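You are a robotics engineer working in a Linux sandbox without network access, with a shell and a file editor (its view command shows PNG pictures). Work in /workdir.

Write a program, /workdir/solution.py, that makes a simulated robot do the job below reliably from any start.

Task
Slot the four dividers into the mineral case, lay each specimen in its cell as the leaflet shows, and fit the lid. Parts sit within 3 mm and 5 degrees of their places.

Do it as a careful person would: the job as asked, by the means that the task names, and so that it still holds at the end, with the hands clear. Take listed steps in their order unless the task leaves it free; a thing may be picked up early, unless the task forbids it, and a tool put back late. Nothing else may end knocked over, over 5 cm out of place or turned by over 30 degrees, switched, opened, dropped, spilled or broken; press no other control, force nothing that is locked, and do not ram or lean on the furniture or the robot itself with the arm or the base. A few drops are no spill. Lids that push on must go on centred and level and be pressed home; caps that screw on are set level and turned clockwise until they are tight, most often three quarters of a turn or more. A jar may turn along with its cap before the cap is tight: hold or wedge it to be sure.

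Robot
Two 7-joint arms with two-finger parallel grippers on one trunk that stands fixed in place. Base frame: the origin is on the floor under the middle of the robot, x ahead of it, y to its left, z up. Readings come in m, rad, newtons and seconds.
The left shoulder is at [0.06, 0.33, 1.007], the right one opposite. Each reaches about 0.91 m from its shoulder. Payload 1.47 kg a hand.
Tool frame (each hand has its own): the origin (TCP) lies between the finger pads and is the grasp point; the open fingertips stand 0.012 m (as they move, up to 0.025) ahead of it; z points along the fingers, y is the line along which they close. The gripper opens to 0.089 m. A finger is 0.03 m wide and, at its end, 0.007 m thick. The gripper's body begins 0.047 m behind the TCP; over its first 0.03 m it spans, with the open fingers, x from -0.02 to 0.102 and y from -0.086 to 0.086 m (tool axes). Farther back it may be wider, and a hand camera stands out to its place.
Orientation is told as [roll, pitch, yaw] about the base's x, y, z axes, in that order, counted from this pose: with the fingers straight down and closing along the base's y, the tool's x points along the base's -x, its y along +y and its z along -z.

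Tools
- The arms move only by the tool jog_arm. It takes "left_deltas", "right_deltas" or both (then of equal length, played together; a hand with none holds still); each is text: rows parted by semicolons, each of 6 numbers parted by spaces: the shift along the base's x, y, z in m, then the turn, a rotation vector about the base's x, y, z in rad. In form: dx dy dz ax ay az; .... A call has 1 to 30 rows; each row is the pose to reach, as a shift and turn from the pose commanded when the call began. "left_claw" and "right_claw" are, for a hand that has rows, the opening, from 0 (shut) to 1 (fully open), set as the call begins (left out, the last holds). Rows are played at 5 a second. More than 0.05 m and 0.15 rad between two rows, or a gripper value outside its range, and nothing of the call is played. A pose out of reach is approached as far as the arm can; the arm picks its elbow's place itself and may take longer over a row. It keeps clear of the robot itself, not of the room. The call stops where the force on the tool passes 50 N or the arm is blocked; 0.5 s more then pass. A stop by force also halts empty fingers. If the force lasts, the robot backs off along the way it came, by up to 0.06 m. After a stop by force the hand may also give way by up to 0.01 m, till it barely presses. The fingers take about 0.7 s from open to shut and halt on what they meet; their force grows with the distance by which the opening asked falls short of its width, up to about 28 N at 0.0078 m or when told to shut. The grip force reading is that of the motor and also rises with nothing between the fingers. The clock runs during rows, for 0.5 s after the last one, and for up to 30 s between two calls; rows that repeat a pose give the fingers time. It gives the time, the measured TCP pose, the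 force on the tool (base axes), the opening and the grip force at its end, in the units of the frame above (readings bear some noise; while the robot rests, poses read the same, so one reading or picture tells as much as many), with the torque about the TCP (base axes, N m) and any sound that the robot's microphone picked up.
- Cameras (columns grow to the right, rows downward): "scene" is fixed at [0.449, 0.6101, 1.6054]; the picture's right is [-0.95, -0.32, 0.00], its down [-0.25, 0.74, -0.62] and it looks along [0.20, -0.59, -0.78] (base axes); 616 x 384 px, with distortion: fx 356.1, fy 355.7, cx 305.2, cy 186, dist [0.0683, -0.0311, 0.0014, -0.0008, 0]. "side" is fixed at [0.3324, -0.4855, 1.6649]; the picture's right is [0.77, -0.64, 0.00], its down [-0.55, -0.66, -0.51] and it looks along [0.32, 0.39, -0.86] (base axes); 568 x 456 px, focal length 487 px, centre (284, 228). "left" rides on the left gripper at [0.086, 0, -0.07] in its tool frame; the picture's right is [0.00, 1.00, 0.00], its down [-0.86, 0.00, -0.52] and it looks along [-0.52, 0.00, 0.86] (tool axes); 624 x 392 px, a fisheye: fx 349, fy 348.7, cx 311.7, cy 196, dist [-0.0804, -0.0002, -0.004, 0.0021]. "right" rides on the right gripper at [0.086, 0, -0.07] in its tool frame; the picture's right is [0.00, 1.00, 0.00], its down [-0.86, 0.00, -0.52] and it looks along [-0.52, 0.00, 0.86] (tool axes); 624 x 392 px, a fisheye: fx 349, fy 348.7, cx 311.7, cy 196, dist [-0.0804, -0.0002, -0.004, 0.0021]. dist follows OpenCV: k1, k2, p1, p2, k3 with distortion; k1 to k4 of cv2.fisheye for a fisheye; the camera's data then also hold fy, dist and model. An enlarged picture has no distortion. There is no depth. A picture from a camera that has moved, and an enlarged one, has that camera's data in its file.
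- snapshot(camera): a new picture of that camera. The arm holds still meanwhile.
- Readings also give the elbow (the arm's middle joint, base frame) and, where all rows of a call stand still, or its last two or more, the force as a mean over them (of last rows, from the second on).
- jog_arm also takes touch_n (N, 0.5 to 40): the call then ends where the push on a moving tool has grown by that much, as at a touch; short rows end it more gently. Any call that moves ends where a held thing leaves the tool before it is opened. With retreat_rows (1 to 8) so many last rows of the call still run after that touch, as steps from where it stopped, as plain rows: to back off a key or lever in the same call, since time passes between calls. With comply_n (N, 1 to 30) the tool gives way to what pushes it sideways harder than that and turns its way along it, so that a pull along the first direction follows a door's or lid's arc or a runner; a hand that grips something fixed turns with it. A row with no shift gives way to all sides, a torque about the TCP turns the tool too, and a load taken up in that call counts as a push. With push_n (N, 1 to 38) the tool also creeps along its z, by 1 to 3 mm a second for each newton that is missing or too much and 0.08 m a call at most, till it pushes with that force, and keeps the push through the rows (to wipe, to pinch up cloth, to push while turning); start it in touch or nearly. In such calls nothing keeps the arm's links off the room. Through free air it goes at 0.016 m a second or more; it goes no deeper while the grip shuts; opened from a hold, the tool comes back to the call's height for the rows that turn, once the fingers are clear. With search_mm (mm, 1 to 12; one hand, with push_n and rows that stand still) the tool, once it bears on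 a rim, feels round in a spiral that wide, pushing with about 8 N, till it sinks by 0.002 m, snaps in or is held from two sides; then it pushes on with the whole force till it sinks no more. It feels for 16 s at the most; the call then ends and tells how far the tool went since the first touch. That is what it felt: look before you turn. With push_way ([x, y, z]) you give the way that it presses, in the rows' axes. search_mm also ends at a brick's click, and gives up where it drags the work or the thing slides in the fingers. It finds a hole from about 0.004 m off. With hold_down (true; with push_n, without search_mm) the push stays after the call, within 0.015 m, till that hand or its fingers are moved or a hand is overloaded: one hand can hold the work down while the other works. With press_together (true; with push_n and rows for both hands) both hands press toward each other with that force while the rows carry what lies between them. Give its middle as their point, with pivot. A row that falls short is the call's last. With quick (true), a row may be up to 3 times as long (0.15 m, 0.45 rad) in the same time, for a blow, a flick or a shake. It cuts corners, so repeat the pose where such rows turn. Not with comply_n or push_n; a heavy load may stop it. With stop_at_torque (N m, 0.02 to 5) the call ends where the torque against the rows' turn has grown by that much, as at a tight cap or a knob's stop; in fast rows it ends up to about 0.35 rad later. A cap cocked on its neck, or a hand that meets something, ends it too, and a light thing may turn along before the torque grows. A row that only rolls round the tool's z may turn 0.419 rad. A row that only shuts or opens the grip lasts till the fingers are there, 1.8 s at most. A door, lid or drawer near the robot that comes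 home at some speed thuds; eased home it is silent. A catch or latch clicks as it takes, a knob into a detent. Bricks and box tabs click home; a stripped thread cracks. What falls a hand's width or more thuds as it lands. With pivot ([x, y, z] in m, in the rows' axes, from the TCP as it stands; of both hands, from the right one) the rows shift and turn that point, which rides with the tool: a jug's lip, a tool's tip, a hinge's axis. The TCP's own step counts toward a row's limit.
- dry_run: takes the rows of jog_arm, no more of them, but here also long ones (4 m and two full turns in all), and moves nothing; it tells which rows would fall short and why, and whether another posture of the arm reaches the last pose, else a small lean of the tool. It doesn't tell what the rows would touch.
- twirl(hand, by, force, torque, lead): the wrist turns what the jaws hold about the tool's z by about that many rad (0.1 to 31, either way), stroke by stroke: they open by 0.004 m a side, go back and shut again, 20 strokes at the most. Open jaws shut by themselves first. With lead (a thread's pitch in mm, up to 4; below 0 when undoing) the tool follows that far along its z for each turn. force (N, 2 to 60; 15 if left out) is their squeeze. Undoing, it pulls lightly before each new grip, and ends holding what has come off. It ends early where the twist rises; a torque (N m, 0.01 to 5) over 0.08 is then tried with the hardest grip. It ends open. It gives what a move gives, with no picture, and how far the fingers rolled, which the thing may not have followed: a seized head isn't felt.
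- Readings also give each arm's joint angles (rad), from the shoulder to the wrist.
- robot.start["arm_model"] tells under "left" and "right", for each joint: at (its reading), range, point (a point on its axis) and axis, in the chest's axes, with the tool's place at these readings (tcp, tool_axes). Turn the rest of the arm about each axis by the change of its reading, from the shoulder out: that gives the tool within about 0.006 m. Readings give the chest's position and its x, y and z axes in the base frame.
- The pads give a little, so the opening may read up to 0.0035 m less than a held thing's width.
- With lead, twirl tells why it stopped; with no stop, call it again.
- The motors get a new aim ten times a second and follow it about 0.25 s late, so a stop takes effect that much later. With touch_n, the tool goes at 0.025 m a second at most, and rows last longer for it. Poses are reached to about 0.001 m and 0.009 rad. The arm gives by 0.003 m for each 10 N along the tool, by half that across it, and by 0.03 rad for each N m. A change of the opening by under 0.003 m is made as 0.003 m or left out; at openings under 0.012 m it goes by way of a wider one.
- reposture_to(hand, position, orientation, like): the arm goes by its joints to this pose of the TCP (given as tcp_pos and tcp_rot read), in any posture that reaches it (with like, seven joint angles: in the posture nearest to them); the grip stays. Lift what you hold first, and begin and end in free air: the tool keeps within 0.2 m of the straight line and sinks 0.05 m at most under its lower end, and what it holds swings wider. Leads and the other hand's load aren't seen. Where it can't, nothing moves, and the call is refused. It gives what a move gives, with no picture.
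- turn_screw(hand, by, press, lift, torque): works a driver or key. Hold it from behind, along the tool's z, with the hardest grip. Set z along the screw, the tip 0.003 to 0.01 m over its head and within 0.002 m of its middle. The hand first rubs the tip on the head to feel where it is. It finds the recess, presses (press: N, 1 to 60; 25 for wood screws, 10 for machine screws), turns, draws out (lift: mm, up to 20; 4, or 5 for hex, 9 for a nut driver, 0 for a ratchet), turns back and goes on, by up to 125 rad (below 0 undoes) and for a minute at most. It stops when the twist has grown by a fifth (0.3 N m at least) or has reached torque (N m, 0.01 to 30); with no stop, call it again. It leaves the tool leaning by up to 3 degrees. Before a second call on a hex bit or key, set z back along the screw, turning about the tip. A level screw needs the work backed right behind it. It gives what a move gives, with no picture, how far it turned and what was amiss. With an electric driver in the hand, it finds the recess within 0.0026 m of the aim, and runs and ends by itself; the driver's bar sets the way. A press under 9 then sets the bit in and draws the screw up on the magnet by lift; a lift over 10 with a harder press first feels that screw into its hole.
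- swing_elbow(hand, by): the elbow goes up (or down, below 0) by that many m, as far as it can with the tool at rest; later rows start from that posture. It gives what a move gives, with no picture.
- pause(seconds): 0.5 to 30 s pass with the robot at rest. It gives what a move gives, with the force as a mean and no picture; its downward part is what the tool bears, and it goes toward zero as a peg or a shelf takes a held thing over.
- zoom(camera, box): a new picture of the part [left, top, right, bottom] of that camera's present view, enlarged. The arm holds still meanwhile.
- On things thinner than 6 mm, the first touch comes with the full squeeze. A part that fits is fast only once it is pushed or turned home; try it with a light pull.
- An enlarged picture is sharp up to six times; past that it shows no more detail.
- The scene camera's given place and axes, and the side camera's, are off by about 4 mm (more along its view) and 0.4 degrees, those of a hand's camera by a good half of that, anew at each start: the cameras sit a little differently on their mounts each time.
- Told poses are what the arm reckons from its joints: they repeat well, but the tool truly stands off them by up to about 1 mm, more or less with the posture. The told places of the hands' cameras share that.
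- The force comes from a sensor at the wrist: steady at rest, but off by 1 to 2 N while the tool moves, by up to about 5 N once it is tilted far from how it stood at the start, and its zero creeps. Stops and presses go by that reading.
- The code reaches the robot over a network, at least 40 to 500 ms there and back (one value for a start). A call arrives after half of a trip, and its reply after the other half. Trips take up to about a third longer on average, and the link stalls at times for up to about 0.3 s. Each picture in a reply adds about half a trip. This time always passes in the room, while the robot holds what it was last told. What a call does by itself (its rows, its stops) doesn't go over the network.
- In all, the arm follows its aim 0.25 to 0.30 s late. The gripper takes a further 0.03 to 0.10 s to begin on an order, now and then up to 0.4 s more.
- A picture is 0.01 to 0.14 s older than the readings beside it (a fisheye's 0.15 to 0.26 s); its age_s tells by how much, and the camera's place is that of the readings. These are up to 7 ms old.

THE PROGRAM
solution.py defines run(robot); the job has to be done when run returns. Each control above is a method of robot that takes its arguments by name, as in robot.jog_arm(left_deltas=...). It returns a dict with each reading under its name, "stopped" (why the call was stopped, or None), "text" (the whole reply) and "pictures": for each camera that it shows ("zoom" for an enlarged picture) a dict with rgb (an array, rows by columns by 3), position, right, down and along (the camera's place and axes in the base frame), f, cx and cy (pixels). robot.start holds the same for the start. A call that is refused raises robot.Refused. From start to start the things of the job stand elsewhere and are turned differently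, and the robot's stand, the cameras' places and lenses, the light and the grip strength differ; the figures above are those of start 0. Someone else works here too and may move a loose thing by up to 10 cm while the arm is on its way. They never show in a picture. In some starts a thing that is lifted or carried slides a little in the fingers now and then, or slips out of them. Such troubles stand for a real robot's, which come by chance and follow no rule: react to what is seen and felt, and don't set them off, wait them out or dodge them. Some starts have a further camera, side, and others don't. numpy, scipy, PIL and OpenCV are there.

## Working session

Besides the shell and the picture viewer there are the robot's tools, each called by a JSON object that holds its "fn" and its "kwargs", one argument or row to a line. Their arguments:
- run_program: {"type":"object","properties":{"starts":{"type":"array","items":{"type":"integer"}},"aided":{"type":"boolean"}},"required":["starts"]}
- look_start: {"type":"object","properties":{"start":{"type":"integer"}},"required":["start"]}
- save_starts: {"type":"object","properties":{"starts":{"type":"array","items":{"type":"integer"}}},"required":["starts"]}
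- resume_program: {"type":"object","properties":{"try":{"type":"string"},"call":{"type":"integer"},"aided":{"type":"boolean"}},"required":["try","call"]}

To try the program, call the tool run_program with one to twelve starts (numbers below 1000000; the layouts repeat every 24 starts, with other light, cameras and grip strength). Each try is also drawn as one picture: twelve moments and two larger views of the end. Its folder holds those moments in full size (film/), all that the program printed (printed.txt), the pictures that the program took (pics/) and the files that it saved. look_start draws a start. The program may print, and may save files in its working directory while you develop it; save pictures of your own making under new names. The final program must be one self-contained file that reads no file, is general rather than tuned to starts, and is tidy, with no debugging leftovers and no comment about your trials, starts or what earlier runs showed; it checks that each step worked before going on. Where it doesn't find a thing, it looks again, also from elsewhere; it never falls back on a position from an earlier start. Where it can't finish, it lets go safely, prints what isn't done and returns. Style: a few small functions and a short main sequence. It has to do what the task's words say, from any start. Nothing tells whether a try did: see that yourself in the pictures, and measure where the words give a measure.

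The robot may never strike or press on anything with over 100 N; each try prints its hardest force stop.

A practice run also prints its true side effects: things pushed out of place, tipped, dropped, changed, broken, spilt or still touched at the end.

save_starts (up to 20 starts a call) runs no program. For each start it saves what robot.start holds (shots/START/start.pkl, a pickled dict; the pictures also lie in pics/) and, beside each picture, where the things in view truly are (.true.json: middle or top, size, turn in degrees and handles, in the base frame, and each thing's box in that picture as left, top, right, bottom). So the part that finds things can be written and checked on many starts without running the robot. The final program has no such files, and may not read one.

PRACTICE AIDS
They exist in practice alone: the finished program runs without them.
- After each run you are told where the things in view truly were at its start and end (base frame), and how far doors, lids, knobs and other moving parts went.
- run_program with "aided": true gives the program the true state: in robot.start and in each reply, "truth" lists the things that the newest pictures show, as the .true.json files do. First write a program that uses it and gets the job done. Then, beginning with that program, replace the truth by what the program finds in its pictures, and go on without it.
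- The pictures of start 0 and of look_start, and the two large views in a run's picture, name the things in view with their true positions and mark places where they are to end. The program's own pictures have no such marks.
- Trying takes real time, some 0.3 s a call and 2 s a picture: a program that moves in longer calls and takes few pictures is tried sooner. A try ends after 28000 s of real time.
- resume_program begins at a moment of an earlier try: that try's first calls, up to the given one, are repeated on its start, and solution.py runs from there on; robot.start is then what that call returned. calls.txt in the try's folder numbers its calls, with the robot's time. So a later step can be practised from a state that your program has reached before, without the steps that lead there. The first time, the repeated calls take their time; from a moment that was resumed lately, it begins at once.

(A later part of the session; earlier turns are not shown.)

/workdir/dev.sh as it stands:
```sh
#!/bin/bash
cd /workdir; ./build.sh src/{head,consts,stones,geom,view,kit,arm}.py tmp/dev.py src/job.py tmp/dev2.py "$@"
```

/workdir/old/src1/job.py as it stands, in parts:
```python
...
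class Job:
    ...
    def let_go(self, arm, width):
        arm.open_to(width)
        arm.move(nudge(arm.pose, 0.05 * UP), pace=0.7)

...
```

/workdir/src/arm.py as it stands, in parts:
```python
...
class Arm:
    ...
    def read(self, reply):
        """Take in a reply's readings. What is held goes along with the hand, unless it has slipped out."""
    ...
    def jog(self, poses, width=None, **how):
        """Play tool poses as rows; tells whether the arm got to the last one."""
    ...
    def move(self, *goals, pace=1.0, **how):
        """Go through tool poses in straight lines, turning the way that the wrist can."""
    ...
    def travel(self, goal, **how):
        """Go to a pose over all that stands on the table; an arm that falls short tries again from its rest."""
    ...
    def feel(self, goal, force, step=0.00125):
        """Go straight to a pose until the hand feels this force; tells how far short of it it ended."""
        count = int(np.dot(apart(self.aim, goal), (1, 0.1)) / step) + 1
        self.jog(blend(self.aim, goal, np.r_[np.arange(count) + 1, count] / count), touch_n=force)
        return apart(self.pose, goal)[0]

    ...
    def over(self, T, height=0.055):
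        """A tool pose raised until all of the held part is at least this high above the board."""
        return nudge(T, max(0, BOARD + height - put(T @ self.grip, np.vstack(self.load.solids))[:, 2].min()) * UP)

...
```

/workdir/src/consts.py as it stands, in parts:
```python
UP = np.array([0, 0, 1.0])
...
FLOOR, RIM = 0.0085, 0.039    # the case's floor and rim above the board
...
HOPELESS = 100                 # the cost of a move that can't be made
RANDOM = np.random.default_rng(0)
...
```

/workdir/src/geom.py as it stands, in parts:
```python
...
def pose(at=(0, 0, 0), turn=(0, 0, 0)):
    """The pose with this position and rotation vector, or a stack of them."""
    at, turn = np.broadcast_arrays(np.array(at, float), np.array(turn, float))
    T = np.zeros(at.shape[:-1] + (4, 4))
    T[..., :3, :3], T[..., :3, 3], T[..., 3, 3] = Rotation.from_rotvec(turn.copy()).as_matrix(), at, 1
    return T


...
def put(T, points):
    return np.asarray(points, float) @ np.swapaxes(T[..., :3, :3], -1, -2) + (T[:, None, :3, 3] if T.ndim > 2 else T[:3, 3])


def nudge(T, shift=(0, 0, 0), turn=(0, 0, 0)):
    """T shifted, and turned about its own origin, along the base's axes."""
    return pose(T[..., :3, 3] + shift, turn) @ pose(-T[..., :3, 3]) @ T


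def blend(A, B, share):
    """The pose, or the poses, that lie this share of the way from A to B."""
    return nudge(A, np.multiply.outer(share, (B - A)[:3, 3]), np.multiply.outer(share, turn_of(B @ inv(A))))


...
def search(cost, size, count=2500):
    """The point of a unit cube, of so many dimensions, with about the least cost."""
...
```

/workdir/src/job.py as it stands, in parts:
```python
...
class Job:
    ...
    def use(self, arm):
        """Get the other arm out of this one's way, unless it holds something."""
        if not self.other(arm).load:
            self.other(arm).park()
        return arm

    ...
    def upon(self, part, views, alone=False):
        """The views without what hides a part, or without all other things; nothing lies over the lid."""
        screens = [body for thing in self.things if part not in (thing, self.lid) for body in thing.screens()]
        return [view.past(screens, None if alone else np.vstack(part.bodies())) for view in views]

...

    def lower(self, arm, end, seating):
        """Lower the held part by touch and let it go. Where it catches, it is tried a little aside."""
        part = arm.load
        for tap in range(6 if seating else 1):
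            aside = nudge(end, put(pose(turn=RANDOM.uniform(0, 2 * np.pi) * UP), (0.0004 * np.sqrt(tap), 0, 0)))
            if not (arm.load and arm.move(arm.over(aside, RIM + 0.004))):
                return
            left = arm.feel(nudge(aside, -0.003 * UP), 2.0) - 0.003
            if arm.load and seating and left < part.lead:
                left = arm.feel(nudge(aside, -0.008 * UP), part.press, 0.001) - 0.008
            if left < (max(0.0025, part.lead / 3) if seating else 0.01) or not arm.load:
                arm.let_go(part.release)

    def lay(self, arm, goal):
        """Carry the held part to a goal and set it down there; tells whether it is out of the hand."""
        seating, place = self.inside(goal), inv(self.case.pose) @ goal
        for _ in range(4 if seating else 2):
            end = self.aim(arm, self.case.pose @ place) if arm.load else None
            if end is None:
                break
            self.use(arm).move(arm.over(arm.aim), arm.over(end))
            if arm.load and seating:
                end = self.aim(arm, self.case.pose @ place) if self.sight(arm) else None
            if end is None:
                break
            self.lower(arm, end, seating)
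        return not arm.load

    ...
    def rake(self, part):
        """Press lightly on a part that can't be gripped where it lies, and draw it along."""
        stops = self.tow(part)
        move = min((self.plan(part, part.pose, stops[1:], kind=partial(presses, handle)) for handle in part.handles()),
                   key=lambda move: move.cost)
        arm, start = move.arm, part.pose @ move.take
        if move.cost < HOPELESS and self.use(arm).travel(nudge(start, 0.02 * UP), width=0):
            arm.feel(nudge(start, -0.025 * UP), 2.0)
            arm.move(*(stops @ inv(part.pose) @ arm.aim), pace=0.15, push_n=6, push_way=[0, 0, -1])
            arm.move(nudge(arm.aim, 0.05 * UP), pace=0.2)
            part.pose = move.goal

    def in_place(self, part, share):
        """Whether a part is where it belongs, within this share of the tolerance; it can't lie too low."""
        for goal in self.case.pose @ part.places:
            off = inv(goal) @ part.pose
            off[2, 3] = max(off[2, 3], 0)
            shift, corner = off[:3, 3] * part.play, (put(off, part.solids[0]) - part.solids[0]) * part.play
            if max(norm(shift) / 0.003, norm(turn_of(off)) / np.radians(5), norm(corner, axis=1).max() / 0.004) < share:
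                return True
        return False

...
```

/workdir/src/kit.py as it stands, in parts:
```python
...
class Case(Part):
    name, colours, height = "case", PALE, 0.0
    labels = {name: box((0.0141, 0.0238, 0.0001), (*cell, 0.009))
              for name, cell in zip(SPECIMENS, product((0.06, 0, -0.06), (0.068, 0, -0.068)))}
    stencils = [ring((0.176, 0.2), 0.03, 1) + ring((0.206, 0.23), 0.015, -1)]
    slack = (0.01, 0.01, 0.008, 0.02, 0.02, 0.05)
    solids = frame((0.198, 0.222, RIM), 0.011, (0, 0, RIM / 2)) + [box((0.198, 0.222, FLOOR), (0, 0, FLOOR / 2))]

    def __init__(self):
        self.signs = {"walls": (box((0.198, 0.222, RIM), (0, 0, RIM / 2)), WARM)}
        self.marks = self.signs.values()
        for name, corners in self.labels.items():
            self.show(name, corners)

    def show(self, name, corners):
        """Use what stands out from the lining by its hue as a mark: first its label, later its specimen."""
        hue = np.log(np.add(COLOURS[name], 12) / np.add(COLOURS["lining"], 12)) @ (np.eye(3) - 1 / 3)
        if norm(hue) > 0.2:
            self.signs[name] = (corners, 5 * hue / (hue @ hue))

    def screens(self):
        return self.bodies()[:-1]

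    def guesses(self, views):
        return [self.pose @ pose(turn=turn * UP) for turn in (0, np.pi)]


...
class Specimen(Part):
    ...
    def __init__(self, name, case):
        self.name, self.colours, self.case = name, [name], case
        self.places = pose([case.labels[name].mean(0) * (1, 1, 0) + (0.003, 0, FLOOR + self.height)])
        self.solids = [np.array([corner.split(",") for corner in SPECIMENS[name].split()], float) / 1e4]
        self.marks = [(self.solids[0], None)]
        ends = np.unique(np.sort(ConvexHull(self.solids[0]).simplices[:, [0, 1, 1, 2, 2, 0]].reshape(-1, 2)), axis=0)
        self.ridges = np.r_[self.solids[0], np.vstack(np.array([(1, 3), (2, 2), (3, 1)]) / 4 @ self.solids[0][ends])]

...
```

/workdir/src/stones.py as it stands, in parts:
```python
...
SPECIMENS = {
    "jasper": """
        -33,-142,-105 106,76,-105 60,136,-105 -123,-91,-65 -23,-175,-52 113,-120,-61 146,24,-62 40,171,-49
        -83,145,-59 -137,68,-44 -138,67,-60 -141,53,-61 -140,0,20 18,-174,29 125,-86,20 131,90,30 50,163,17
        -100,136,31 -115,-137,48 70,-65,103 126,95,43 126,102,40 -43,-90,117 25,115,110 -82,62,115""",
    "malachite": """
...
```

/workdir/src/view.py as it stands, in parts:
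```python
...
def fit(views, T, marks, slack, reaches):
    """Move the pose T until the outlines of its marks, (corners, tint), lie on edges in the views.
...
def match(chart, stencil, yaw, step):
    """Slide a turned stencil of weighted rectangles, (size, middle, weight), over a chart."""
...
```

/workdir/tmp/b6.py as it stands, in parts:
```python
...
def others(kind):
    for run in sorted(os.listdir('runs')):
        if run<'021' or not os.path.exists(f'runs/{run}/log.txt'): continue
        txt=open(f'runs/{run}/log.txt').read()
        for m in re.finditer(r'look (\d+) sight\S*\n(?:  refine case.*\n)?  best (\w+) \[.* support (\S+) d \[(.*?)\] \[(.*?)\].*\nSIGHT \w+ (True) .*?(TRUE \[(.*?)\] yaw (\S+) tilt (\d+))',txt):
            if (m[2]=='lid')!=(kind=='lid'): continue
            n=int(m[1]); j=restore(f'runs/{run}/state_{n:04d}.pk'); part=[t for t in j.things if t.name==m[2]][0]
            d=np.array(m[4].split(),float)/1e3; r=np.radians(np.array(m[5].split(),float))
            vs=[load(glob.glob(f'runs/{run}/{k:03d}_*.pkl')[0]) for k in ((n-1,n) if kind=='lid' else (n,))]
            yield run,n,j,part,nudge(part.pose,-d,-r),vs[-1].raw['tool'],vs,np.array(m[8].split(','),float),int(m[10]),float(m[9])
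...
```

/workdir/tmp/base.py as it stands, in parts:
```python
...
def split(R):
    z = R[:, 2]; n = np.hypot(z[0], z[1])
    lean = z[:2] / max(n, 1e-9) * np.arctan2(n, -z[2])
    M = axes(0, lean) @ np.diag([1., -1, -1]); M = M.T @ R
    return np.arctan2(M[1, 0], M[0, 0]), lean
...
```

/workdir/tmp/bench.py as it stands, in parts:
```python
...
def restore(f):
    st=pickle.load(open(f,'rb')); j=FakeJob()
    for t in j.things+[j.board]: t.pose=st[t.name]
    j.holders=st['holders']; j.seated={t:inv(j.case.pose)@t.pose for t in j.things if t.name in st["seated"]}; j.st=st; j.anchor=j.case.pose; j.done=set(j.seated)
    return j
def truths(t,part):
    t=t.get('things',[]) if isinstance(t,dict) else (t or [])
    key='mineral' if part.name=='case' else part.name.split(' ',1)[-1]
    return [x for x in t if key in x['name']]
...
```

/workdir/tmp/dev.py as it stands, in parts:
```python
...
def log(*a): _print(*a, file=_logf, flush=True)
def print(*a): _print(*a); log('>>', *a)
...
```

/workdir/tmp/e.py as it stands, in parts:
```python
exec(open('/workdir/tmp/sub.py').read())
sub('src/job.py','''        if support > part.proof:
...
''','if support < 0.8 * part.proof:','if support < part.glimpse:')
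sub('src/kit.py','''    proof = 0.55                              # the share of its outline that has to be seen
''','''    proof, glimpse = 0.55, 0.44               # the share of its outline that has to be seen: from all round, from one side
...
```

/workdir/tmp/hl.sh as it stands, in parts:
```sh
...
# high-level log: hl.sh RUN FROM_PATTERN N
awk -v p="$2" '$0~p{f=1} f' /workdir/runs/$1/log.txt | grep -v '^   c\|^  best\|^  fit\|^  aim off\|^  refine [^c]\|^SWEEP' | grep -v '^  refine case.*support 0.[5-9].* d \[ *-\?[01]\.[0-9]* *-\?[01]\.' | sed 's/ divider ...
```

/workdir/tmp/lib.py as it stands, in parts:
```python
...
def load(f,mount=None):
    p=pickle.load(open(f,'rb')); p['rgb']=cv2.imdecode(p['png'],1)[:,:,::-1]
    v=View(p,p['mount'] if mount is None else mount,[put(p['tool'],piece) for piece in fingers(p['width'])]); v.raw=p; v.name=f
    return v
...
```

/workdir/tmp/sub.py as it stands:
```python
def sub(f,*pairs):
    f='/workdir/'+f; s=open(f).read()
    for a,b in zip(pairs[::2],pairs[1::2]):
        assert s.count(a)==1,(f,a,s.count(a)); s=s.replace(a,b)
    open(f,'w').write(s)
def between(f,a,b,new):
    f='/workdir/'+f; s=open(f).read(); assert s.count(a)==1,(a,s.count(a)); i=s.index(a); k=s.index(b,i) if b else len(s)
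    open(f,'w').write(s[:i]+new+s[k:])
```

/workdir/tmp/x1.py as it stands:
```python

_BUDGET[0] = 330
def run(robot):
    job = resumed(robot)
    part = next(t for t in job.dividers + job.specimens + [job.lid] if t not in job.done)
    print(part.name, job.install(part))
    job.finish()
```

```bash
cd /workdir && cat > tmp/taps.py <<'E'
import re,sys,glob,numpy as np
for r in sys.argv[1:]:
    L=open(r+'/log.txt').read().split('\n'); cur=None; out=[]
    for i,l in enumerate(L):
        m=re.match(r'SIGHT (\w+ \w+) divider True \[(.*?)\] yaw (\S+) tilt (\S+)',l)
        if m:
            b=re.search(r'support (\S+) d \[(.*?)\] \[(.*?)\]',L[i-1])
            cur=dict(name=m[1],taps=[],tilt=m[4],sup=b[1],d=' '.join(b[2].split())); out.append(cur)
        elif l.startswith(('CARRY','SIGHT','PUTDOWN')): cur=None
        elif cur is not None and l.startswith('  feel 2N'):
            m=re.match(r'\s+c\d+ t\d+ (\w) \d+ \[(.*?)\] \[.*?\] err \[(.*?)\]',L[i-1]); p=np.array(m[2].split(),float)*1e3+np.array(m[3].split(),float)
            cur['arm']=m[1]; cur['taps'].append((p[:2],float(l.split()[3])))
    print(r)
    for c in out:
        if not c['taps']: continue
        p0=c['taps'][0][0]; k=[1,0] if 'long' in c['name'] else [0,1]
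        print('  ',c['name'],c['arm'],'sup',c['sup'],'d',c['d'],'|',p0[k].round(1),' '.join('(%.1f,%.1f):%.0f'%(*(p-p0)[k],left) for p,left in c['taps']))
E
python3 tmp/taps.py runs/022_start1[2459] runs/024_start2[89] runs/024_start3[12]
```

```text
runs/022_start12
   far long r sup 0.92 d 1. -0.8 1.4 | [-97.  704.5] (0.0,0.0):4
   near long l sup 0.78 d -0.4 2. 1.1 | [-91.6 646.6] (0.0,0.0):34 (0.3,-0.5):34 (0.3,-0.3):26 (-0.1,0.0):34 (0.1,0.7):34 (-0.9,-0.1):34
   near long l sup 0.87 d 0.2 -0.8 -0.5 | [-91.2 646.3] (0.0,0.0):27 (0.1,-1.0):25
   left short r sup 0.68 d 1.1 -0.8 -2.6 | [672.6 -59.7] (0.0,0.0):24
   right short r sup 0.85 d 0.9 -0.8 0.2 | [ 673.  -127.6] (0.0,0.0):32 (0.2,0.1):32 (-0.3,0.0):3
runs/022_start14
   far long l sup 0.95 d -0.6 -0.1 1.7 | [-35.7 705.6] (0.0,0.0):14
   near long l sup 0.92 d -0.6 -0.1 0.8 | [-43.4 646.6] (0.0,0.0):27 (-0.3,0.4):27 (-0.4,0.4):27 (-0.7,0.6):33 (-0.1,0.5):27 (-0.4,0.2):34
   near long l sup 0.83 d 0.1 -0.2 -0.5 | [-44.1 646.5] (0.0,0.0):33 (-0.1,-0.6):26 (-0.3,0.6):34 (1.3,0.0):29 (0.7,0.5):27 (0.8,1.3):28
   near long l sup 0.98 d -0.2 -0.4 -0.3 | [-43.7 646.6] (0.0,0.0):27 (-0.3,0.4):33 (-0.2,-0.5):26 (-0.1,-0.8):25 (-0.4,-0.2):33 (-0.2,-1.0):25
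   near long l sup 0.84 d 0.2 -0.4 -0.4 | [-44.  646.3] (0.0,0.0):26 (0.9,-0.3):26 (-0.1,-0.4):26 (0.5,-0.4):25 (1.4,2.1):28 (0.9,-0.7):24
   left short r sup 0.88 d 2.9 0.6 0.4 | [669.8 -11.2] (0.0,0.0):32 (-0.1,0.3):31 (0.3,1.2):32 (-0.4,0.2):13
   right short r sup 0.90 d 0.5 0.3 0.9 | [672.3 -79. ] (0.0,0.0):33 (-1.0,0.1):24
runs/022_start15
   far long r sup 0.98 d -0.6 0.8 1.2 | [-150.9  706.6] (0.0,0.0):27 (-0.0,-0.9):25 (-0.5,0.4):34 (0.2,0.1):27 (-0.5,-0.5):26 (-1.2,0.8):33
   far long r sup 1.00 d 1. 0.3 -0.7 | [-151.6  706. ] (0.0,0.0):3
   near long r sup 0.66 d -0.3 0.9 2.1 | [-143.5  645.9] (0.0,0.0):6
   left short r sup 0.87 d 0.7 0.3 0.2 | [ 670.1 -114.5] (0.0,0.0):3
   right short r sup 0.89 d -0.8 0.2 0.2 | [ 669.2 -182.7] (0.0,0.0):4
runs/022_start19
   far long l sup 0.98 d -0.2 0.8 1.4 | [ 10.6 706.1] (0.0,0.0):27 (-0.2,-1.1):25 (0.2,0.2):27 (0.3,0.9):28 (-0.7,-0.7):34 (-0.2,1.0):28
   far long l sup 0.96 d -0.2 -0.6 -0.2 | [ 10.8 705.3] (0.0,0.0):26 (0.7,0.2):26 (1.0,-0.2):33 (1.1,-0.3):4
   near long l sup 0.96 d -0.4 0.4 0.5 | [  9.6 645.8] (0.0,0.0):26 (0.1,-0.4):4
   left short r sup 0.73 d 2.1 0.1 -0.7 | [669.9  39.5] (0.0,0.0):31 (0.0,0.1):23
   right short r sup 0.82 d 2.2 -0.6 0.2 | [666.8 -28.5] (0.0,0.0):24
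runs/024_start28
   far long l sup 0.98 d -0.1 -0.5 1.4 | [ 56.3 705.2] (0.0,0.0):26 (0.4,0.3):25 (-0.3,0.5):26 (-0.2,1.3):27 (-0.5,-0.3):3
   near long l sup 0.94 d 0.8 0.3 0.7 | [ 53.2 644.8] (0.0,0.0):14
   left short r sup 0.88 d 0.8 1. 0.2 | [671.3  88.9] (0.0,0.0):33 (-1.3,0.7):32 (-0.8,0.2):33 (-1.3,0.0):32 (-1.3,0.1):32 (0.6,0.7):33
   left short r sup 0.81 d 0.7 0.5 0.3 | [671.1  89.7] (0.0,0.0):33 (0.9,-0.1):33 (-0.6,-0.3):33 (0.8,-0.6):33 (-0.9,-1.6):32 (-0.8,0.1):32
   left short r sup 0.83 d 0.7 0.8 0.1 | [670.9  88.6] (0.0,0.0):33 (0.7,0.5):33 (0.5,1.1):33 (-0.3,-0.8):32 (-0.2,0.8):32 (-0.1,0.8):32
   left short r sup 0.80 d 0.4 0.5 0.4 | [671.4  89.1] (0.0,0.0):34 (0.6,0.9):34 (0.2,0.1):34 (1.0,-0.2):33 (1.3,1.1):33 (1.7,-0.3):34 (-116.9,-160.5):2
   left short r sup 0.91 d -0.6 0.7 0.5 | [669.4  89.3] (0.0,0.0):34 (-0.8,-0.1):33 (-0.5,0.9):34 (0.2,-0.1):34 (0.6,0.4):34 (1.2,0.1):34
   left short r sup 0.83 d 0.6 0.4 -0.8 | [669.1  89. ] (0.0,0.0):33 (0.2,1.0):33 (-0.2,0.2):33 (0.9,1.4):34 (-0.3,0.7):33 (-0.5,0.0):16
   right short l sup 0.92 d -0.1 0.1 -0.4 | [673.1  25.8] (0.0,0.0):32 (-0.6,0.1):3
runs/024_start29
   far long l sup 0.98 d 0.4 -0.5 1.5 | [ 59.4 705. ] (0.0,0.0):5
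   near long l sup 0.82 d 0. -0.6 1.1 | [ 57.5 645.2] (0.0,0.0):33 (0.0,0.7):26 (-0.3,0.1):26 (-1.0,-0.1):3
   left short r sup 0.83 d -0.5 0.1 0.1 | [671.3  87.8] (0.0,0.0):32 (0.0,0.6):33 (1.0,0.6):34 (-0.1,-0.2):32 (1.9,1.5):33 (0.7,0.6):33
   left short r sup 0.89 d 0.7 0.1 -0. | [672.   88.6] (0.0,0.0):33 (-0.1,-0.3):33 (0.7,-0.5):34 (0.6,-0.4):34 (-0.4,-1.0):26 (0.5,-0.1):33
   left short r sup 0.86 d -0.3 0. -0.1 | [672.4  88. ] (0.0,0.0):33 (0.6,0.7):33 (-0.2,0.6):25 (0.7,0.5):33 (-0.5,-0.4):25 (0.1,0.5):3
   right short r sup 0.84 d 0.9 0.8 0.8 | [671.4  20.2] (0.0,0.0):34 (-0.2,-0.2):33 (1.1,-0.3):34 (0.9,0.1):34 (-1.0,0.1):3
runs/024_start31
   far long r sup 1.00 d -1.2 1.4 1.3 | [-50.1 706.2] (0.0,0.0):26 (0.5,-0.6):19
   near long l sup 0.74 d 1.1 -0.1 1. | [-42.8 645.3] (0.0,0.0):26 (-0.1,0.3):26 (1.2,0.1):32 (-0.1,0.4):27 (0.3,0.2):25 (0.0,0.8):33
   near long l sup 0.89 d -0.1 0.1 -0.2 | [-42.6 645.7] (0.0,0.0):26 (-0.1,-0.5):25
   left short r sup 0.82 d 1.4 1. 0.8 | [671.2 -12.2] (0.0,0.0):14
   right short l sup 0.88 d -1.4 0.3 0.6 | [679.2 -79.4] (0.0,0.0):14
runs/024_start32
   far long l sup 0.81 d 1.4 1.4 1.4 | [ 10.  701.6] (0.0,0.0):34 (-0.2,0.9):34 (-0.2,2.0):33 (-0.4,2.1):33 (-0.4,1.0):32 (-1.0,2.0):32
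   far long l sup 0.87 d 0.5 -1.3 -0.2 | [ 11.4 703.1] (0.0,0.0):33 (-0.4,-0.2):33 (0.1,0.3):32 (-0.4,-0.4):32 (0.5,-0.2):32 (-0.9,0.4):32
   far long l sup 0.91 d 0.2 1.2 0. | [  9.9 703. ] (0.0,0.0):35 (0.1,-0.1):35 (0.2,0.3):33 (0.1,1.0):32 (0.8,-0.5):32 (0.3,1.2):32
   far long l sup 0.88 d 0.1 1.9 0. | [  8.  703.3] (0.0,0.0):35 (0.1,0.5):34 (-0.1,0.4):33 (1.1,0.8):33 (1.3,-0.3):33 (-0.8,-0.1):33 (256.3,-119.9):14 (256.5,-120.5):14 (256.6,-120.5):39
```

```bash
cd /workdir && cat tmp/lib.py | head -30; cat > tmp/c1.py <<'E'
exec(open('/workdir/tmp/bench.py').read())
R=[]
for run in sorted(glob.glob('/workdir/runs/022*')+glob.glob('/workdir/runs/024*')):
    st=sorted(glob.glob(run+'/state_*.pk'))
    if not st: continue
    j=restore(st[0]); c=j.case; fs=sorted(glob.glob(run+'/*calib*.pkl'))[:10]
    for side in (0,1):
        vs=[load(f) for f in fs]; vs=[v for v in vs if v.raw['side']==('left','right')[side]]
        for v in vs: v.camera=v.camera@inv(v.raw['mount'])@j.st['mounts'][side]
        vs=j.upon(c,vs); marks=list(c.signs.values()); sl=(0.003,0.003,0.0003,0.001,0.001,0.01)
        A,sa=fit(vs,c.pose,marks[:1],sl,c.reaches[1:]); B,sb=fit(vs,c.pose,marks[1:],sl,c.reaches[1:]); 
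        tr=truths(vs[-1].raw['truth'],c)
        d=(B-A)[:3,3]*1e3; R.append(d); print(run[-12:],side,len(vs),'labels-walls',d.round(2),round(sa,2),round(sb,2),(A[:2,3]*1e3).round(1),tr[0]['centre'] if tr else '')
print(np.mean(R,0),np.std(R,0))
E
python3 tmp/c1.py
```

```text
import pickle,os,time,glob,sys
for f in ('head','consts','stones','geom','view','kit','arm'): exec(open(f'/workdir/src/{f}.py').read())
np.set_printoptions(suppress=True, linewidth=200, legacy='1.25')
def load(f,mount=None):
    p=pickle.load(open(f,'rb')); p['rgb']=cv2.imdecode(p['png'],1)[:,:,::-1]
    v=View(p,p['mount'] if mount is None else mount,[put(p['tool'],piece) for piece in fingers(p['width'])]); v.raw=p; v.name=f
    return v
def bgr(v): return np.ascontiguousarray(v.raw['rgb'][:,:,::-1])
def grid(ims,cols,out,scale=1):
    h=max(i.shape[0] for i in ims); w=max(i.shape[1] for i in ims); o=[]
    for i in ims:
        c=np.zeros((h,w,3),np.uint8); c[:i.shape[0],:i.shape[1]]=i; o.append(c)
    while len(o)%cols: o.append(np.zeros_like(o[0]))
    g=np.vstack([np.hstack(o[i:i+cols]) for i in range(0,len(o),cols)])
    cv2.imwrite(out,cv2.resize(g,None,fx=scale,fy=scale,interpolation=cv2.INTER_AREA if scale<=1 else cv2.INTER_CUBIC))
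def label(im,t,s=0.8): cv2.putText(im,t,(4,int(28*s)),0,s,(0,255,255),2 if s>.7 else 1,cv2.LINE_AA); return im
def overlay(v,T,bodies,reach=0.001,im=None,pts=True):
    if im is None:
        im=bgr(v); im[v.free==0]//=2
    for c,t in bodies:
        h=cv2.convexHull((v.pixels(put(T,c))*16).clip(-1e6,1e6).astype(np.int32))
        cv2.polylines(im,[h],True,(0,255,0),1,cv2.LINE_AA,4)
        if pts:
            _,f,n,cl=edges(v,T,c,t,reach)
            for q,k in zip(f,cl): cv2.circle(im,tuple((q*16).astype(int)),24,(0,0,255) if k>.3 else (255,0,255),-1,cv2.LINE_AA,4)
    return im
def kit():
    return [Board(),Case(),Lid(),Divider('long divider 1',.207,(.03,0),np.pi/2),Divider('long divider 2',.207,(-.03,0),np.pi/2),Divider('short divider 1',.183,(0,.034),0),Divider('short divider 2',.183,(0,-.034),0)]+[Specimen(n,c) for n,c in zip(SPECIMENS,Case.cells)]
/022_start12 0 5 labels-walls [ 0.33  0.11 -0.1 ] 0.97 1.0 [675.3 -95. ] [0.675, -0.095, 0.767]
/022_start12 1 5 labels-walls [-0.01 -0.1   0.04] 0.92 1.0 [675.  -93.5] [0.675, -0.095, 0.767]
/022_start13 0 5 labels-walls [0.32 0.13 0.1 ] 0.96 1.0 [674.9  55.3] [0.674, 0.055, 0.767]
/022_start13 1 5 labels-walls [ 0.31 -0.18 -0.06] 0.96 1.0 [674.4  55.9] [0.674, 0.055, 0.767]
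/022_start14 0 5 labels-walls [0.37 0.21 0.11] 0.97 1.0 [675.2 -44.6] [0.674, -0.045, 0.767]
/022_start14 1 5 labels-walls [ 0.31 -0.08  0.07] 0.96 1.0 [675.3 -44.3] [0.674, -0.045, 0.767]
/022_start15 0 5 labels-walls [0.23 0.12 0.08] 0.96 1.0 [ 674.7 -145.2] [0.674, -0.145, 0.767]
/022_start15 1 5 labels-walls [0.24 0.26 0.24] 0.92 1.0 [ 674.8 -147.3] [0.674, -0.145, 0.767]
/022_start17 0 5 labels-walls [0.33 0.12 0.17] 0.94 1.0 [674.7  56.7] [0.674, 0.055, 0.767]
/022_start17 1 5 labels-walls [ 0.13 -0.15  0.09] 0.95 1.0 [675.   55.2] [0.674, 0.055, 0.767]
/022_start18 0 5 labels-walls [ 0.42 -0.01 -0.14] 0.97 1.0 [675.4   5.8] [0.674, 0.005, 0.767]
/022_start18 1 5 labels-walls [ 0.31 -0.17 -0.1 ] 0.94 1.0 [674.4   5.7] [0.674, 0.005, 0.767]
/022_start19 0 5 labels-walls [ 0.25  0.1  -0.  ] 0.97 1.0 [675.4   4.9] [0.674, 0.005, 0.767]
/022_start19 1 5 labels-walls [ 0.13 -0.09  0.06] 0.86 1.0 [675.3   5.1] [0.674, 0.005, 0.767]
/022_start20 0 5 labels-walls [ 0.43 -0.01 -0.1 ] 0.92 1.0 [675.   55.4] [0.675, 0.055, 0.767]
/022_start20 1 5 labels-walls [ 0.25 -0.2  -0.02] 0.96 1.0 [674.4  54.9] [0.675, 0.055, 0.767]
/024_start28 0 5 labels-walls [0.31 0.09 0.04] 0.88 1.0 [674.8  54.9] [0.674, 0.055, 0.767]
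/024_start28 1 5 labels-walls [ 0.25 -0.22  0.01] 0.96 1.0 [675.1  55.6] [0.674, 0.055, 0.767]
/024_start29 0 5 labels-walls [0.29 0.2  0.16] 0.89 1.0 [674.7  54.2] [0.674, 0.055, 0.767]
/024_start29 1 5 labels-walls [ 0.1  -0.17  0.09] 0.93 1.0 [675.5  54.2] [0.674, 0.055, 0.767]
/024_start30 0 5 labels-walls [ 0.47 -0.05 -0.1 ] 0.96 1.0 [674.9  55.9] [0.674, 0.055, 0.767]
/024_start30 1 5 labels-walls [ 0.32 -0.18 -0.12] 0.95 1.0 [675.3  55.8] [0.674, 0.055, 0.767]
/024_start31 0 5 labels-walls [0.32 0.17 0.12] 0.95 1.0 [675.1 -44.5] [0.675, -0.045, 0.767]
/024_start31 1 5 labels-walls [ 0.14 -0.19 -0.02] 0.93 1.0 [676.3 -45.5] [0.675, -0.045, 0.767]
/024_start32 0 5 labels-walls [0.51 0.03 0.05] 0.96 1.0 [674.2   4.8] [0.674, 0.005, 0.767]
/024_start32 1 5 labels-walls [ 0.31 -0.15 -0.03] 0.96 1.0 [675.5   4.7] [0.674, 0.005, 0.767]
/024_start33 0 5 labels-walls [0.34 0.12 0.04] 0.96 1.0 [675.2  55.5] [0.674, 0.055, 0.767]
/024_start33 1 5 labels-walls [ 0.15 -0.18  0.03] 0.94 0.99 [674.6  55.4] [0.674, 0.055, 0.767]
/024_start34 0 5 labels-walls [0.37 0.21 0.1 ] 0.97 1.0 [673.8   5.5] [0.674, 0.005, 0.767]
/024_start34 1 5 labels-walls [ 0.16 -0.16  0.1 ] 0.96 1.0 [676.1   4.5] [0.674, 0.005, 0.767]
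/024_start64 0 5 labels-walls [0.19 0.25 0.2 ] 0.99 1.0 [ 724.9 -145.2] [0.725, -0.145, 0.767]
/024_start64 1 5 labels-walls [0.29 0.14 0.03] 0.89 1.0 [ 724.9 -144.2] [0.725, -0.145, 0.767]
[ 0.27699148 -0.00126538  0.03398465] [0.11136682 0.15646848 0.09564342]
```

```bash
cd /workdir && for r in runs/022* runs/024*; do echo $r $(grep -m1 -B40 "^SIGHT" $r/log.txt | grep -E "refine case|^ROUTE|^SIGHT" | sed 's/support//; s/divider//; s/cost.*hold//; s/tilt [0-9.]*//g; s/ d .*//; s/refine case//; s/([0-9]*s)//' | tr -s ' ' | tail -4); done
```

```text
runs/022_start12 ROUTE far long right seat [ 1.58 -0. 0.16] [674.8 -93.7 748.3] yaw 0.3 0.97 [675.3 -94.3 747.8] yaw 0.3 0.94 SIGHT far long True [705.3 -94.4 816.1] yaw -89.5 TRUE [0.706, -0.096, 0.815] yaw 0.0
runs/022_start13 ROUTE far long left seat [-1.57 0. -0.11] [675.5 55.8 747.8] yaw 0.2 0.96 [674.6 56.7 747. ] yaw 0.1 0.95 SIGHT far long True [705.3 55.3 815.8] yaw -90.0 TRUE [0.705, 0.055, 0.815] yaw 0.0
runs/022_start14 ROUTE far long left seat [-1.56 0. -0.37] [676. -44. 748.] yaw 0.4 0.90 [675.6 -44.7 748. ] yaw 0.2 0.92 SIGHT far long True [705.7 -43.6 816.4] yaw -89.6 TRUE [0.705, -0.045, 0.816] yaw 0.0
runs/022_start15 ROUTE far long right seat [1.57 0. 0.16] [ 676.5 -147.6 748.4] yaw -0.3 0.96 [ 674.8 -145. 748.2] yaw -0.1 0.98 SIGHT far long True [ 706.3 -146.5 815.6] yaw -89.9 TRUE [0.705, -0.144, 0.815] yaw 0.0
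runs/022_start17 ROUTE far long left seat [-1.57 0. -0.1 ] [675.2 56.9 748. ] yaw 0.2 0.95 [675. 54.9 748.6] yaw 0.2 0.92 SIGHT far long True [705.1 57. 816. ] yaw -89.8 TRUE [0.705, 0.055, 0.815] yaw 0.0
runs/022_start18 ROUTE far long left seat [-1.57 0. -0.2 ] [675.6 6. 747.8] yaw 0.1 0.91 [674.2 5.7 748.5] yaw 0.2 0.90 SIGHT far long True [705.6 7.3 815.7] yaw -89.9 TRUE [0.705, 0.006, 0.815] yaw 0.0
runs/022_start19 ROUTE far long left seat [-1.57 0. -0.21] [675.7 5.3 748. ] yaw 0.3 0.94 [675.2 5. 747.6] yaw 0.4 0.89 SIGHT far long True [704.8 5.6 816.4] yaw -89.8 TRUE [0.705, 0.005, 0.815] yaw 0.0
runs/022_start20 ROUTE far long left seat [-1.57 0. -0.12] [675.3 55.7 747.9] yaw 0.1 0.90 [674.8 55.1 747.4] yaw 0.2 1.00 SIGHT far long True [705.2 55.9 815.9] yaw -90.2 TRUE [0.705, 0.055, 0.815] yaw 0.0
runs/024_start28 ROUTE far long left seat [-1.58 -0. -0.04] [675.5 55.5 748.1] yaw -0.3 0.94 [675.4 55.8 748.3] yaw -0.1 0.91 SIGHT far long True [705. 54.6 816. ] yaw -90.3 TRUE [0.705, 0.055, 0.815] yaw 0.0
runs/024_start29 ROUTE far long left seat [-1.57 0. -0.17] [675.1 54.8 748. ] yaw 0.1 0.95 [675.9 54.7 747.7] yaw 0.1 0.97 SIGHT far long True [705. 54.9 816.7] yaw -89.7 TRUE [0.705, 0.055, 0.816] yaw 0.0
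runs/024_start30 ROUTE far long left seat [-1.57 0. -0.12] ROUTE far long left seat [-1.45 0.02 -0.16] [683.9 49.4 748. ] yaw 7.1 0.08 SIGHT far long False [714.5 53. 814.7] yaw -82.7 TRUE [0.715, 0.052, 0.815] yaw 7.0
runs/024_start31 ROUTE far long right seat [ 1.57 -0. 0.19] [675.9 -45.6 747.8] yaw -0.2 0.98 [674.2 -44.4 746.9] yaw 0.1 1.00 SIGHT far long True [704.7 -44.5 816.3] yaw -90.0 TRUE [0.704, -0.044, 0.815] yaw 0.0
runs/024_start32 ROUTE far long left seat [-1.57 -0. -0.2 ] [673.2 4.9 747.9] yaw 0.3 0.94 [674.6 4.2 748.3] yaw 0.2 0.89 SIGHT far long True [702.7 6. 815.1] yaw -90.1 TRUE [0.703, 0.013, 0.814] yaw 0.0
runs/024_start33 ROUTE far long left seat [-1.57 0. -0.07] [675.6 55.9 747.9] yaw 0.2 0.96 [674.9 55.5 747.6] yaw 0.1 0.95 SIGHT far long True [705.2 56.1 815.7] yaw -89.8 TRUE [0.705, 0.055, 0.815] yaw 0.0
runs/024_start34 ROUTE far long left seat [-1.57 -0. -0.19] ROUTE far long left seat [-1.57 -0. -0.2 ] [679.7 -20.9 748. ] yaw -4.7 0.04 SIGHT far long False [711.3 -23.6 814.6] yaw -94.5 TRUE [0.712, -0.024, 0.814] yaw -4.0
runs/024_start64 ROUTE far long right seat [ 1.57 -0. 0.29] [ 725.3 -144.1 748.2] yaw -0.0 0.93 [ 725.1 -144.7 747.5] yaw 0.1 0.97 SIGHT far long True [ 755.5 -144.3 815.7] yaw -90.0 TRUE [0.755, -0.145, 0.815] yaw 0.0
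```

```bash
cd /workdir && python3 - <<'E'
exec(open('/workdir/tmp/sub.py').read())
between('src/job.py','        if move.cost < HOPELESS and self.use(arm).travel(nudge(start, 0.02 * UP), width=0):','    def in_place(self','''        if move.cost < HOPELESS and self.use(arm).travel(nudge(start, 0.02 * UP), width=0):
            if any(arm.feel(nudge(start, -0.025 * UP), 2.5) < 0.03 for _ in range(4)):
                for step in stops @ inv([part.pose, stops[0]]):
                    arm.jog(blend(arm.aim, step @ arm.aim, np.linspace(0, 1, 30)), push_n=5, push_way=[0, 0, -1], touch_n=10)
            arm.move(nudge(arm.aim, 0.05 * UP), pace=0.2)
            part.pose = blend(part.pose, move.goal, 0.6)

''')
between('src/job.py','    def lower(self, arm, end, seating):','    def lay(self, arm, goal):','''    def lower(self, arm, end, seating):
        """Lower the held part by touch and let it go. Where it catches, it is tried round where it has sunk deepest."""
        part, deepest, spread = arm.load, np.inf, 0
        for _ in range(10 if seating else 1):
            aside = nudge(end, put(pose(turn=RANDOM.uniform(0, 2 * np.pi) * UP), (0.0005 * np.sqrt(spread), 0, 0)))
            if not (arm.load and arm.move(arm.over(aside, RIM + 0.004))):
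                return
            left, spread = arm.feel(nudge(aside, -0.003 * UP), 2.0) - 0.003, spread + 1
            if left < deepest:
                end, deepest, spread = nudge(end, (arm.pose - end)[:3, 3] * (1, 1, 0)), left - 0.0005, 1
            if arm.load and seating and left < part.lead:
                left = arm.feel(nudge(aside, -0.008 * UP), part.press, 0.001) - 0.008
            if left < (max(0.0025, part.lead / 3) if seating else 0.01) or not arm.load:
                arm.let_go(part.release)

''')
sub('src/job.py','range(4 if seating else 2)','range(3 if seating else 2)')
sub('src/kit.py','(*cell, 0.009))','(x + 0.0003, y, 0.009))','for name, cell in zip(SPECIMENS, product(','for name, (x, y) in zip(SPECIMENS, product(','(0.003, 0, FLOOR + self.height)','(0.0027, 0, FLOOR + self.height)')
E
./dev.sh tmp/res.py tmp/x1.py
```

```text
(no output)
```

{"fn": "resume_program", "kwargs": {
  "try": "024_start30",
  "call": 178,
  "aided": true
}}

```text
start 30: the program ran to its end; ended at 1230 s after 180 calls; force stops 0; side effects: none; picture: runs/031_start30/film.png
truly, at the start (base frame, m): mineral case middle [0.674, 0.055, 0.767], turned -90.0 degrees; long divider middle [0.55, 0.32, 0.76], turned -90.0 degrees; short divider middle [0.77, -0.21, 0.76], turned -90.0 degrees; long divider middle [0.59, 0.32, 0.76], turned -90.0 degrees; short divider middle [0.81, -0.21, 0.76], turned -90.0 degrees; jasper specimen middle [0.674, -0.281, 0.759], turned 104.0 degrees; malachite specimen middle [0.671, -0.356, 0.753], turned 176.0 degrees; quartz specimen middle [0.765, -0.348, 0.755], turned 116.0 degrees; sodalite specimen middle [0.622, -0.354, 0.751], turned 52.0 degrees; sulphur specimen middle [0.632, -0.135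, 0.759], turned -113.0 degrees; amethyst specimen middle [0.563, -0.282, 0.759], turned -102.0 degrees; rhodonite specimen middle [0.556, -0.139, 0.759], turned -138.0 degrees; obsidian specimen middle [0.701, -0.136, 0.759], turned -66.0 degrees; calcite specimen middle [0.571, -0.203, 0.759], turned -24.0 degrees; glazed case lid middle [0.73, 0.325, 0.764], turned -90.0 degrees; blue craft board middle [0.685, 0.055, 0.748], turned -90.0 degrees
truly, at the end (base frame, m): mineral case middle [0.673, 0.055, 0.767], turned -90.0 degrees; long divider middle [0.644, 0.055, 0.768], turned -90.0 degrees; short divider middle [0.767, -0.211, 0.76], turned -90.0 degrees; long divider middle [0.704, 0.055, 0.768], turned -90.0 degrees; short divider middle [0.674, 0.089, 0.768], turned -180.0 degrees; jasper specimen middle [0.671, -0.282, 0.759], turned 104.0 degrees; malachite specimen middle [0.671, -0.356, 0.753], turned 176.0 degrees; quartz specimen middle [0.762, -0.35, 0.755], turned 123.0 degrees; sodalite specimen middle [0.622, -0.354, 0.751], turned 52.0 degrees; sulphur specimen middle [0.629, -0.136, 0.759], turned -113.0 degrees; amethyst specimen middle [0.586, -0.38, 0.75], turned 128.0 degrees; rhodonite specimen middle [0.554, -0.139, 0.759], turned -138.0 degrees; obsidian specimen middle [0.698, -0.137, 0.759], turned -67.0 degrees; calcite specimen middle [0.548, -0.206, 0.759], turned -81.0 degrees; glazed case lid middle [0.729, 0.324, 0.764], turned -90.0 degrees
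left short divider True
```

```bash
cd /workdir; R=$(ls runs | tail -1); grep -E "^(MEASURE|ROUTE|RAKE|TAKE|INSTALL|  feel 2N)|push_n" runs/$R/log.txt | sed "s/ q \[.*{'push_n.*}//; s/ divider//" | tr -s ' '| cut -c1-200 | head -50
```

```text
MEASURE left short True [ 824.3 -213.2 753. ] yaw -90.1 tilt 78.1 TRUE [0.825, -0.214, 0.754] yaw 0.0 tilt 68 (2s)
ROUTE left short right REST [0.637 0. 0.87 ] cost 1105.0 w 24.0+16.0 take [ 1.57 -0.12 0. ] hold [ 0. -0. 0.79] (1s)
 feel 2N left 34.6 (0s)
 feel 2N left 34.2 (0s)
 feel 2N left 32.6 (0s)
 feel 2N left 23.0 (0s)
 c15 t651 r 30 [ 0.8258 -0.3953 0.7827] [-0.03 0.3 -0.02] err [ -0.1 0.4 -15.2] [ 4. 0. -3.] F [-0.6, 3.0, 5.5] w 0.0 19.2 SHORT 
 c16 t658 r 30 [ 0.7851 -0.3877 0.7675] [-0.63 0.25 -0.18] err [ 1.1 -3.2 0. ] [-11. -3. 5.] F [1.1, -0.4, 5.0] w 0.0 19.5 
RAKE left short [ 820. -280.5 753. ] yaw -110.7 tilt 78.1 (7s)
MEASURE left short True [ 838.9 -223.5 751.4] yaw -99.5 tilt 75.1 TRUE [0.839, -0.224, 0.751] yaw -12.0 tilt 74 (2s)
ROUTE left short right REST [0.637 0. 0.87 ] cost 1103.2 w 24.0+13.3 take [-1.82 -0.09 0.37] hold [2.97 0.44 0.74] (1s)
 feel 2N left 21.8 (0s)
 c28 t710 r 30 [ 0.8504 -0.2243 0.7787] [0.13 0.43 0.04] err [ 0.9 16.4 -0.1] [ 0. -2. -0.] F [-1.5, -0.7, 3.1] w 0.0 22.9 SHORT ["stopped in row 25 (right hand): the force on the tool changed by as m
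 c29 t716 r 30 [ 0.8613 -0.2102 0.7786] [ 0.01 0.44 -0.01] err [ 0. 2.6 -3.6] [ 4. -2. 7.] F [-1.9, 1.1, 4.7] w 0.0 22.1 
RAKE left short [ 837.4 -264.6 751.4] yaw -103.7 tilt 75.1 (8s)
MEASURE left short True [ 841.2 -260.1 750.5] yaw -99.1 tilt 90.4 TRUE [0.841, -0.26, 0.75] yaw -9.0 tilt 90 (2s)
ROUTE left short right REST [0.637 0. 0.87 ] cost 1034.4 w 24.0+16.0 take [1.42 0.13 0.2 ] hold [-0.09 0.24 0.77] (1s)
 feel 2N left 41.5 (0s)
 feel 2N left 41.0 (0s)
 feel 2N left 41.0 (0s)
 feel 2N left 40.9 (0s)
RAKE left short [ 831.2 -328.5 750.5] yaw -110.3 tilt 90.4 (7s)
MEASURE left short True [ 840.8 -259.9 750.6] yaw -99.1 tilt 90.3 TRUE [0.841, -0.26, 0.75] yaw -9.0 tilt 90 (2s)
ROUTE left short right REST [0.637 0. 0.87 ] cost 1034.8 w 24.0+16.0 take [1.42 0.13 0.19] hold [-0.09 0.23 0.77] (1s)
 feel 2N left 39.8 (0s)
 feel 2N left 39.4 (0s)
 feel 2N left 39.4 (0s)
 feel 2N left 39.4 (0s)
RAKE left short [ 838.6 -266.3 750.6] yaw -103.8 tilt 90.3 (7s)
MEASURE left short True [ 841.1 -260. 750.5] yaw -99.1 tilt 90.4 TRUE [0.841, -0.26, 0.75] yaw -9.0 tilt 90 (2s)
ROUTE left short right REST [0.637 0. 0.87 ] cost 1034.7 w 24.0+16.0 take [-1.72 0.13 0.19] hold [3.06 0.23 0.77] (1s)
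 feel 2N left 40.1 (0s)
 feel 2N left 40.0 (0s)
 feel 2N left 39.8 (0s)
 feel 2N left 39.5 (0s)
RAKE left short [ 836.8 -277.5 750.5] yaw -105.4 tilt 90.4 (7s)
MEASURE left short True [ 840.9 -260.2 750.4] yaw -99.1 tilt 90.4 TRUE [0.841, -0.26, 0.75] yaw -9.0 tilt 90 (2s)
ROUTE left short right REST [0.637 0. 0.87 ] cost 1034.3 w 24.0+16.0 take [-1.72 0.13 0.2 ] hold [3.05 0.24 0.77] (1s)
 feel 2N left 39.2 (0s)
 feel 2N left 38.9 (0s)
 feel 2N left 36.1 (0s)
 feel 2N left 35.0 (0s)
RAKE left short [ 833. -306.9 750.4] yaw -105.0 tilt 90.4 (7s)
MEASURE left short True [ 840.9 -260.2 750.5] yaw -99.1 tilt 90.3 TRUE [0.841, -0.26, 0.75] yaw -9.0 tilt 90 (2s)
ROUTE left short right REST [0.637 0. 0.87 ] cost 1034.6 w 24.0+15.8 take [1.42 0.13 0.21] hold [-0.09 0.25 0.77] (1s)
 feel 2N left 31.4 (0s)
 feel 2N left 30.7 (0s)
 feel 2N left 30.8 (0s)
 feel 2N left 24.3 (0s)
 c98 t946 r 30 [ 0.8258 -0.3739 0.7798] [0.11 0.31 0. ] err [ -0.6 -0.5 -10.7] [-1. 0. 0.] F [-1.4, 0.5, 1.6] w 0.0 18.3 SHORT 
```

```bash
cd /workdir && grep -E "^(MEASURE|ROUTE|RAKE|TAKE|INSTALL|CARRY|SIGHT|  feel 2N)|push_n" runs/031_start30/log.txt | sed "s/ q \[.*{'push_n.*}//; s/ divider//" | tr -s ' '| cut -c1-200 | tail -n +51; grep -B3 -m1 "feel 2N left 41.5" runs/031_start30/log.txt | cut -c1-200
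```

```text
 c99 t952 r 30 [ 0.807 -0.3706 0.7691] [-0.16 0.3 -0.08] err [ 2. 0. -1.4] [ 5. -4. 4.] F [0.9, -0.2, 4.6] w 0.0 18.8 
RAKE left short [ 834.6 -286.4 750.5] yaw -108.1 tilt 90.3 (6s)
MEASURE left short True [ 842.6 -275. 750.4] yaw -105.9 tilt 80.0 TRUE [0.843, -0.275, 0.75] yaw -19.0 tilt 79 (2s)
ROUTE left short right REST [0.637 0. 0.87 ] cost 1063.3 w 24.0+15.2 take [1.22 0.03 0.34] hold [-0.17 0.44 0.74] (1s)
 feel 2N left 17.1 (0s)
 c111 t1004 r 30 [ 0.805 -0.3891 0.7796] [-0.2 0.27 -0.05] err [ 1. 2. -12.1] [ 2. -6. 2.] F [0.1, 3.1, 4.8] w 0.0 21.7 SHORT 
 c112 t1011 r 30 [ 0.7882 -0.3805 0.7675] [-0.48 0.25 -0.13] err [-0.2 -3.4 -0.1] [ 1. 4. -7.] F [0.0, -0.3, 5.5] w 0.0 22.5 
RAKE left short [ 829.2 -302.9 750.4] yaw -115.7 tilt 80.0 (7s)
MEASURE left short True [ 839.5 -280.1 750.5] yaw -108.8 tilt 90.5 TRUE [0.839, -0.28, 0.75] yaw -19.0 tilt 90 (2s)
ROUTE left short right REST [ 0.596 -0.091 0.749] cost 10.8 w 24.0+12.3 take [-1.89 0.16 0.2 ] hold [-3.14 0.24 0. ] (5s)
TAKE left short True width 24.1 (24.0) (0s)
 feel 2N left 4.2 (0s)
CARRY left short off [ 79.6 180.4 -18.6] mm [89.7 -0.2 0.4] deg (1s)
MEASURE left short True [595.7 -91.6 750.6] yaw 179.4 tilt 89.1 TRUE [0.596, -0.092, 0.75] yaw 269.0 tilt 90 (2s)
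ROUTE left short right REST [0.637 0. 0.87 ] cost 8.6 w 24.0+16.0 take [-0.01 0.12 0.01] hold [-0.05 0.13 0.78] (4s)
TAKE left short True width 24.1 (24.0) (0s)
CARRY left short off [ 39.4 89.8 101.3] mm [45. -0.1 -0. ] deg (0s)
ROUTE left short left seat cost 3.8 w 4.0+16.0 take [ 0.06 0.17 -0.78] hold [0. 0.15 0. ] (3s)
TAKE left short True width 4.5 (4.0) (0s)
SIGHT left short True [674.5 90. 816.4] yaw -179.9 tilt 0.2 TRUE [0.675, 0.09, 0.815] yaw -90.0 tilt 0 (1s)
 feel 2N left 22.2 (0s)
CARRY left short off [0. 0.4 0.3] mm [-0.1 0. 0.2] deg (2s)
MEASURE left short True [673.4 89.6 767.8] yaw -179.9 tilt 0.5 TRUE [0.674, 0.089, 0.768] yaw -90.0 tilt 0 off [ 0. -0.5 -0.7] mm [-0.5 0.1 0.2] deg (2s)
INSTALL left short True call 175 t 1218 (98s)
ROUTE left short divider right REST [0.637 0.    0.87 ] cost 1034.4 w 24.0+16.0 take [1.42 0.13 0.2 ] hold [-0.09  0.24  0.77] (1s)
   c38 t750 r 9 [ 0.8372 -0.3305  0.8004] [ 2.65  0.3  -0.08] err [ 0.1  0.1 -0.2] [-1. -1.  3.] F [-0.8, 0.6, 1.0] w 0.0 21.8 q [-0.1  1.2  0.3  0.9 -0.4  0.9 -2.5]   
   c39 t752 r 38 [ 0.8372 -0.3305  0.7554] [ 2.65  0.3  -0.08] err [ 0.1  0.2 41.5] [-1. -1.  3.] F [-1.4, 0.1, 1.1] w 0.0 22.3 q [-0.1  1.2  0.3  0.9 -0.4  0.9 -2.5] {'touch_n': 2.5} SHORT ["stopped 
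  feel 2N left 41.5 (0s)
```

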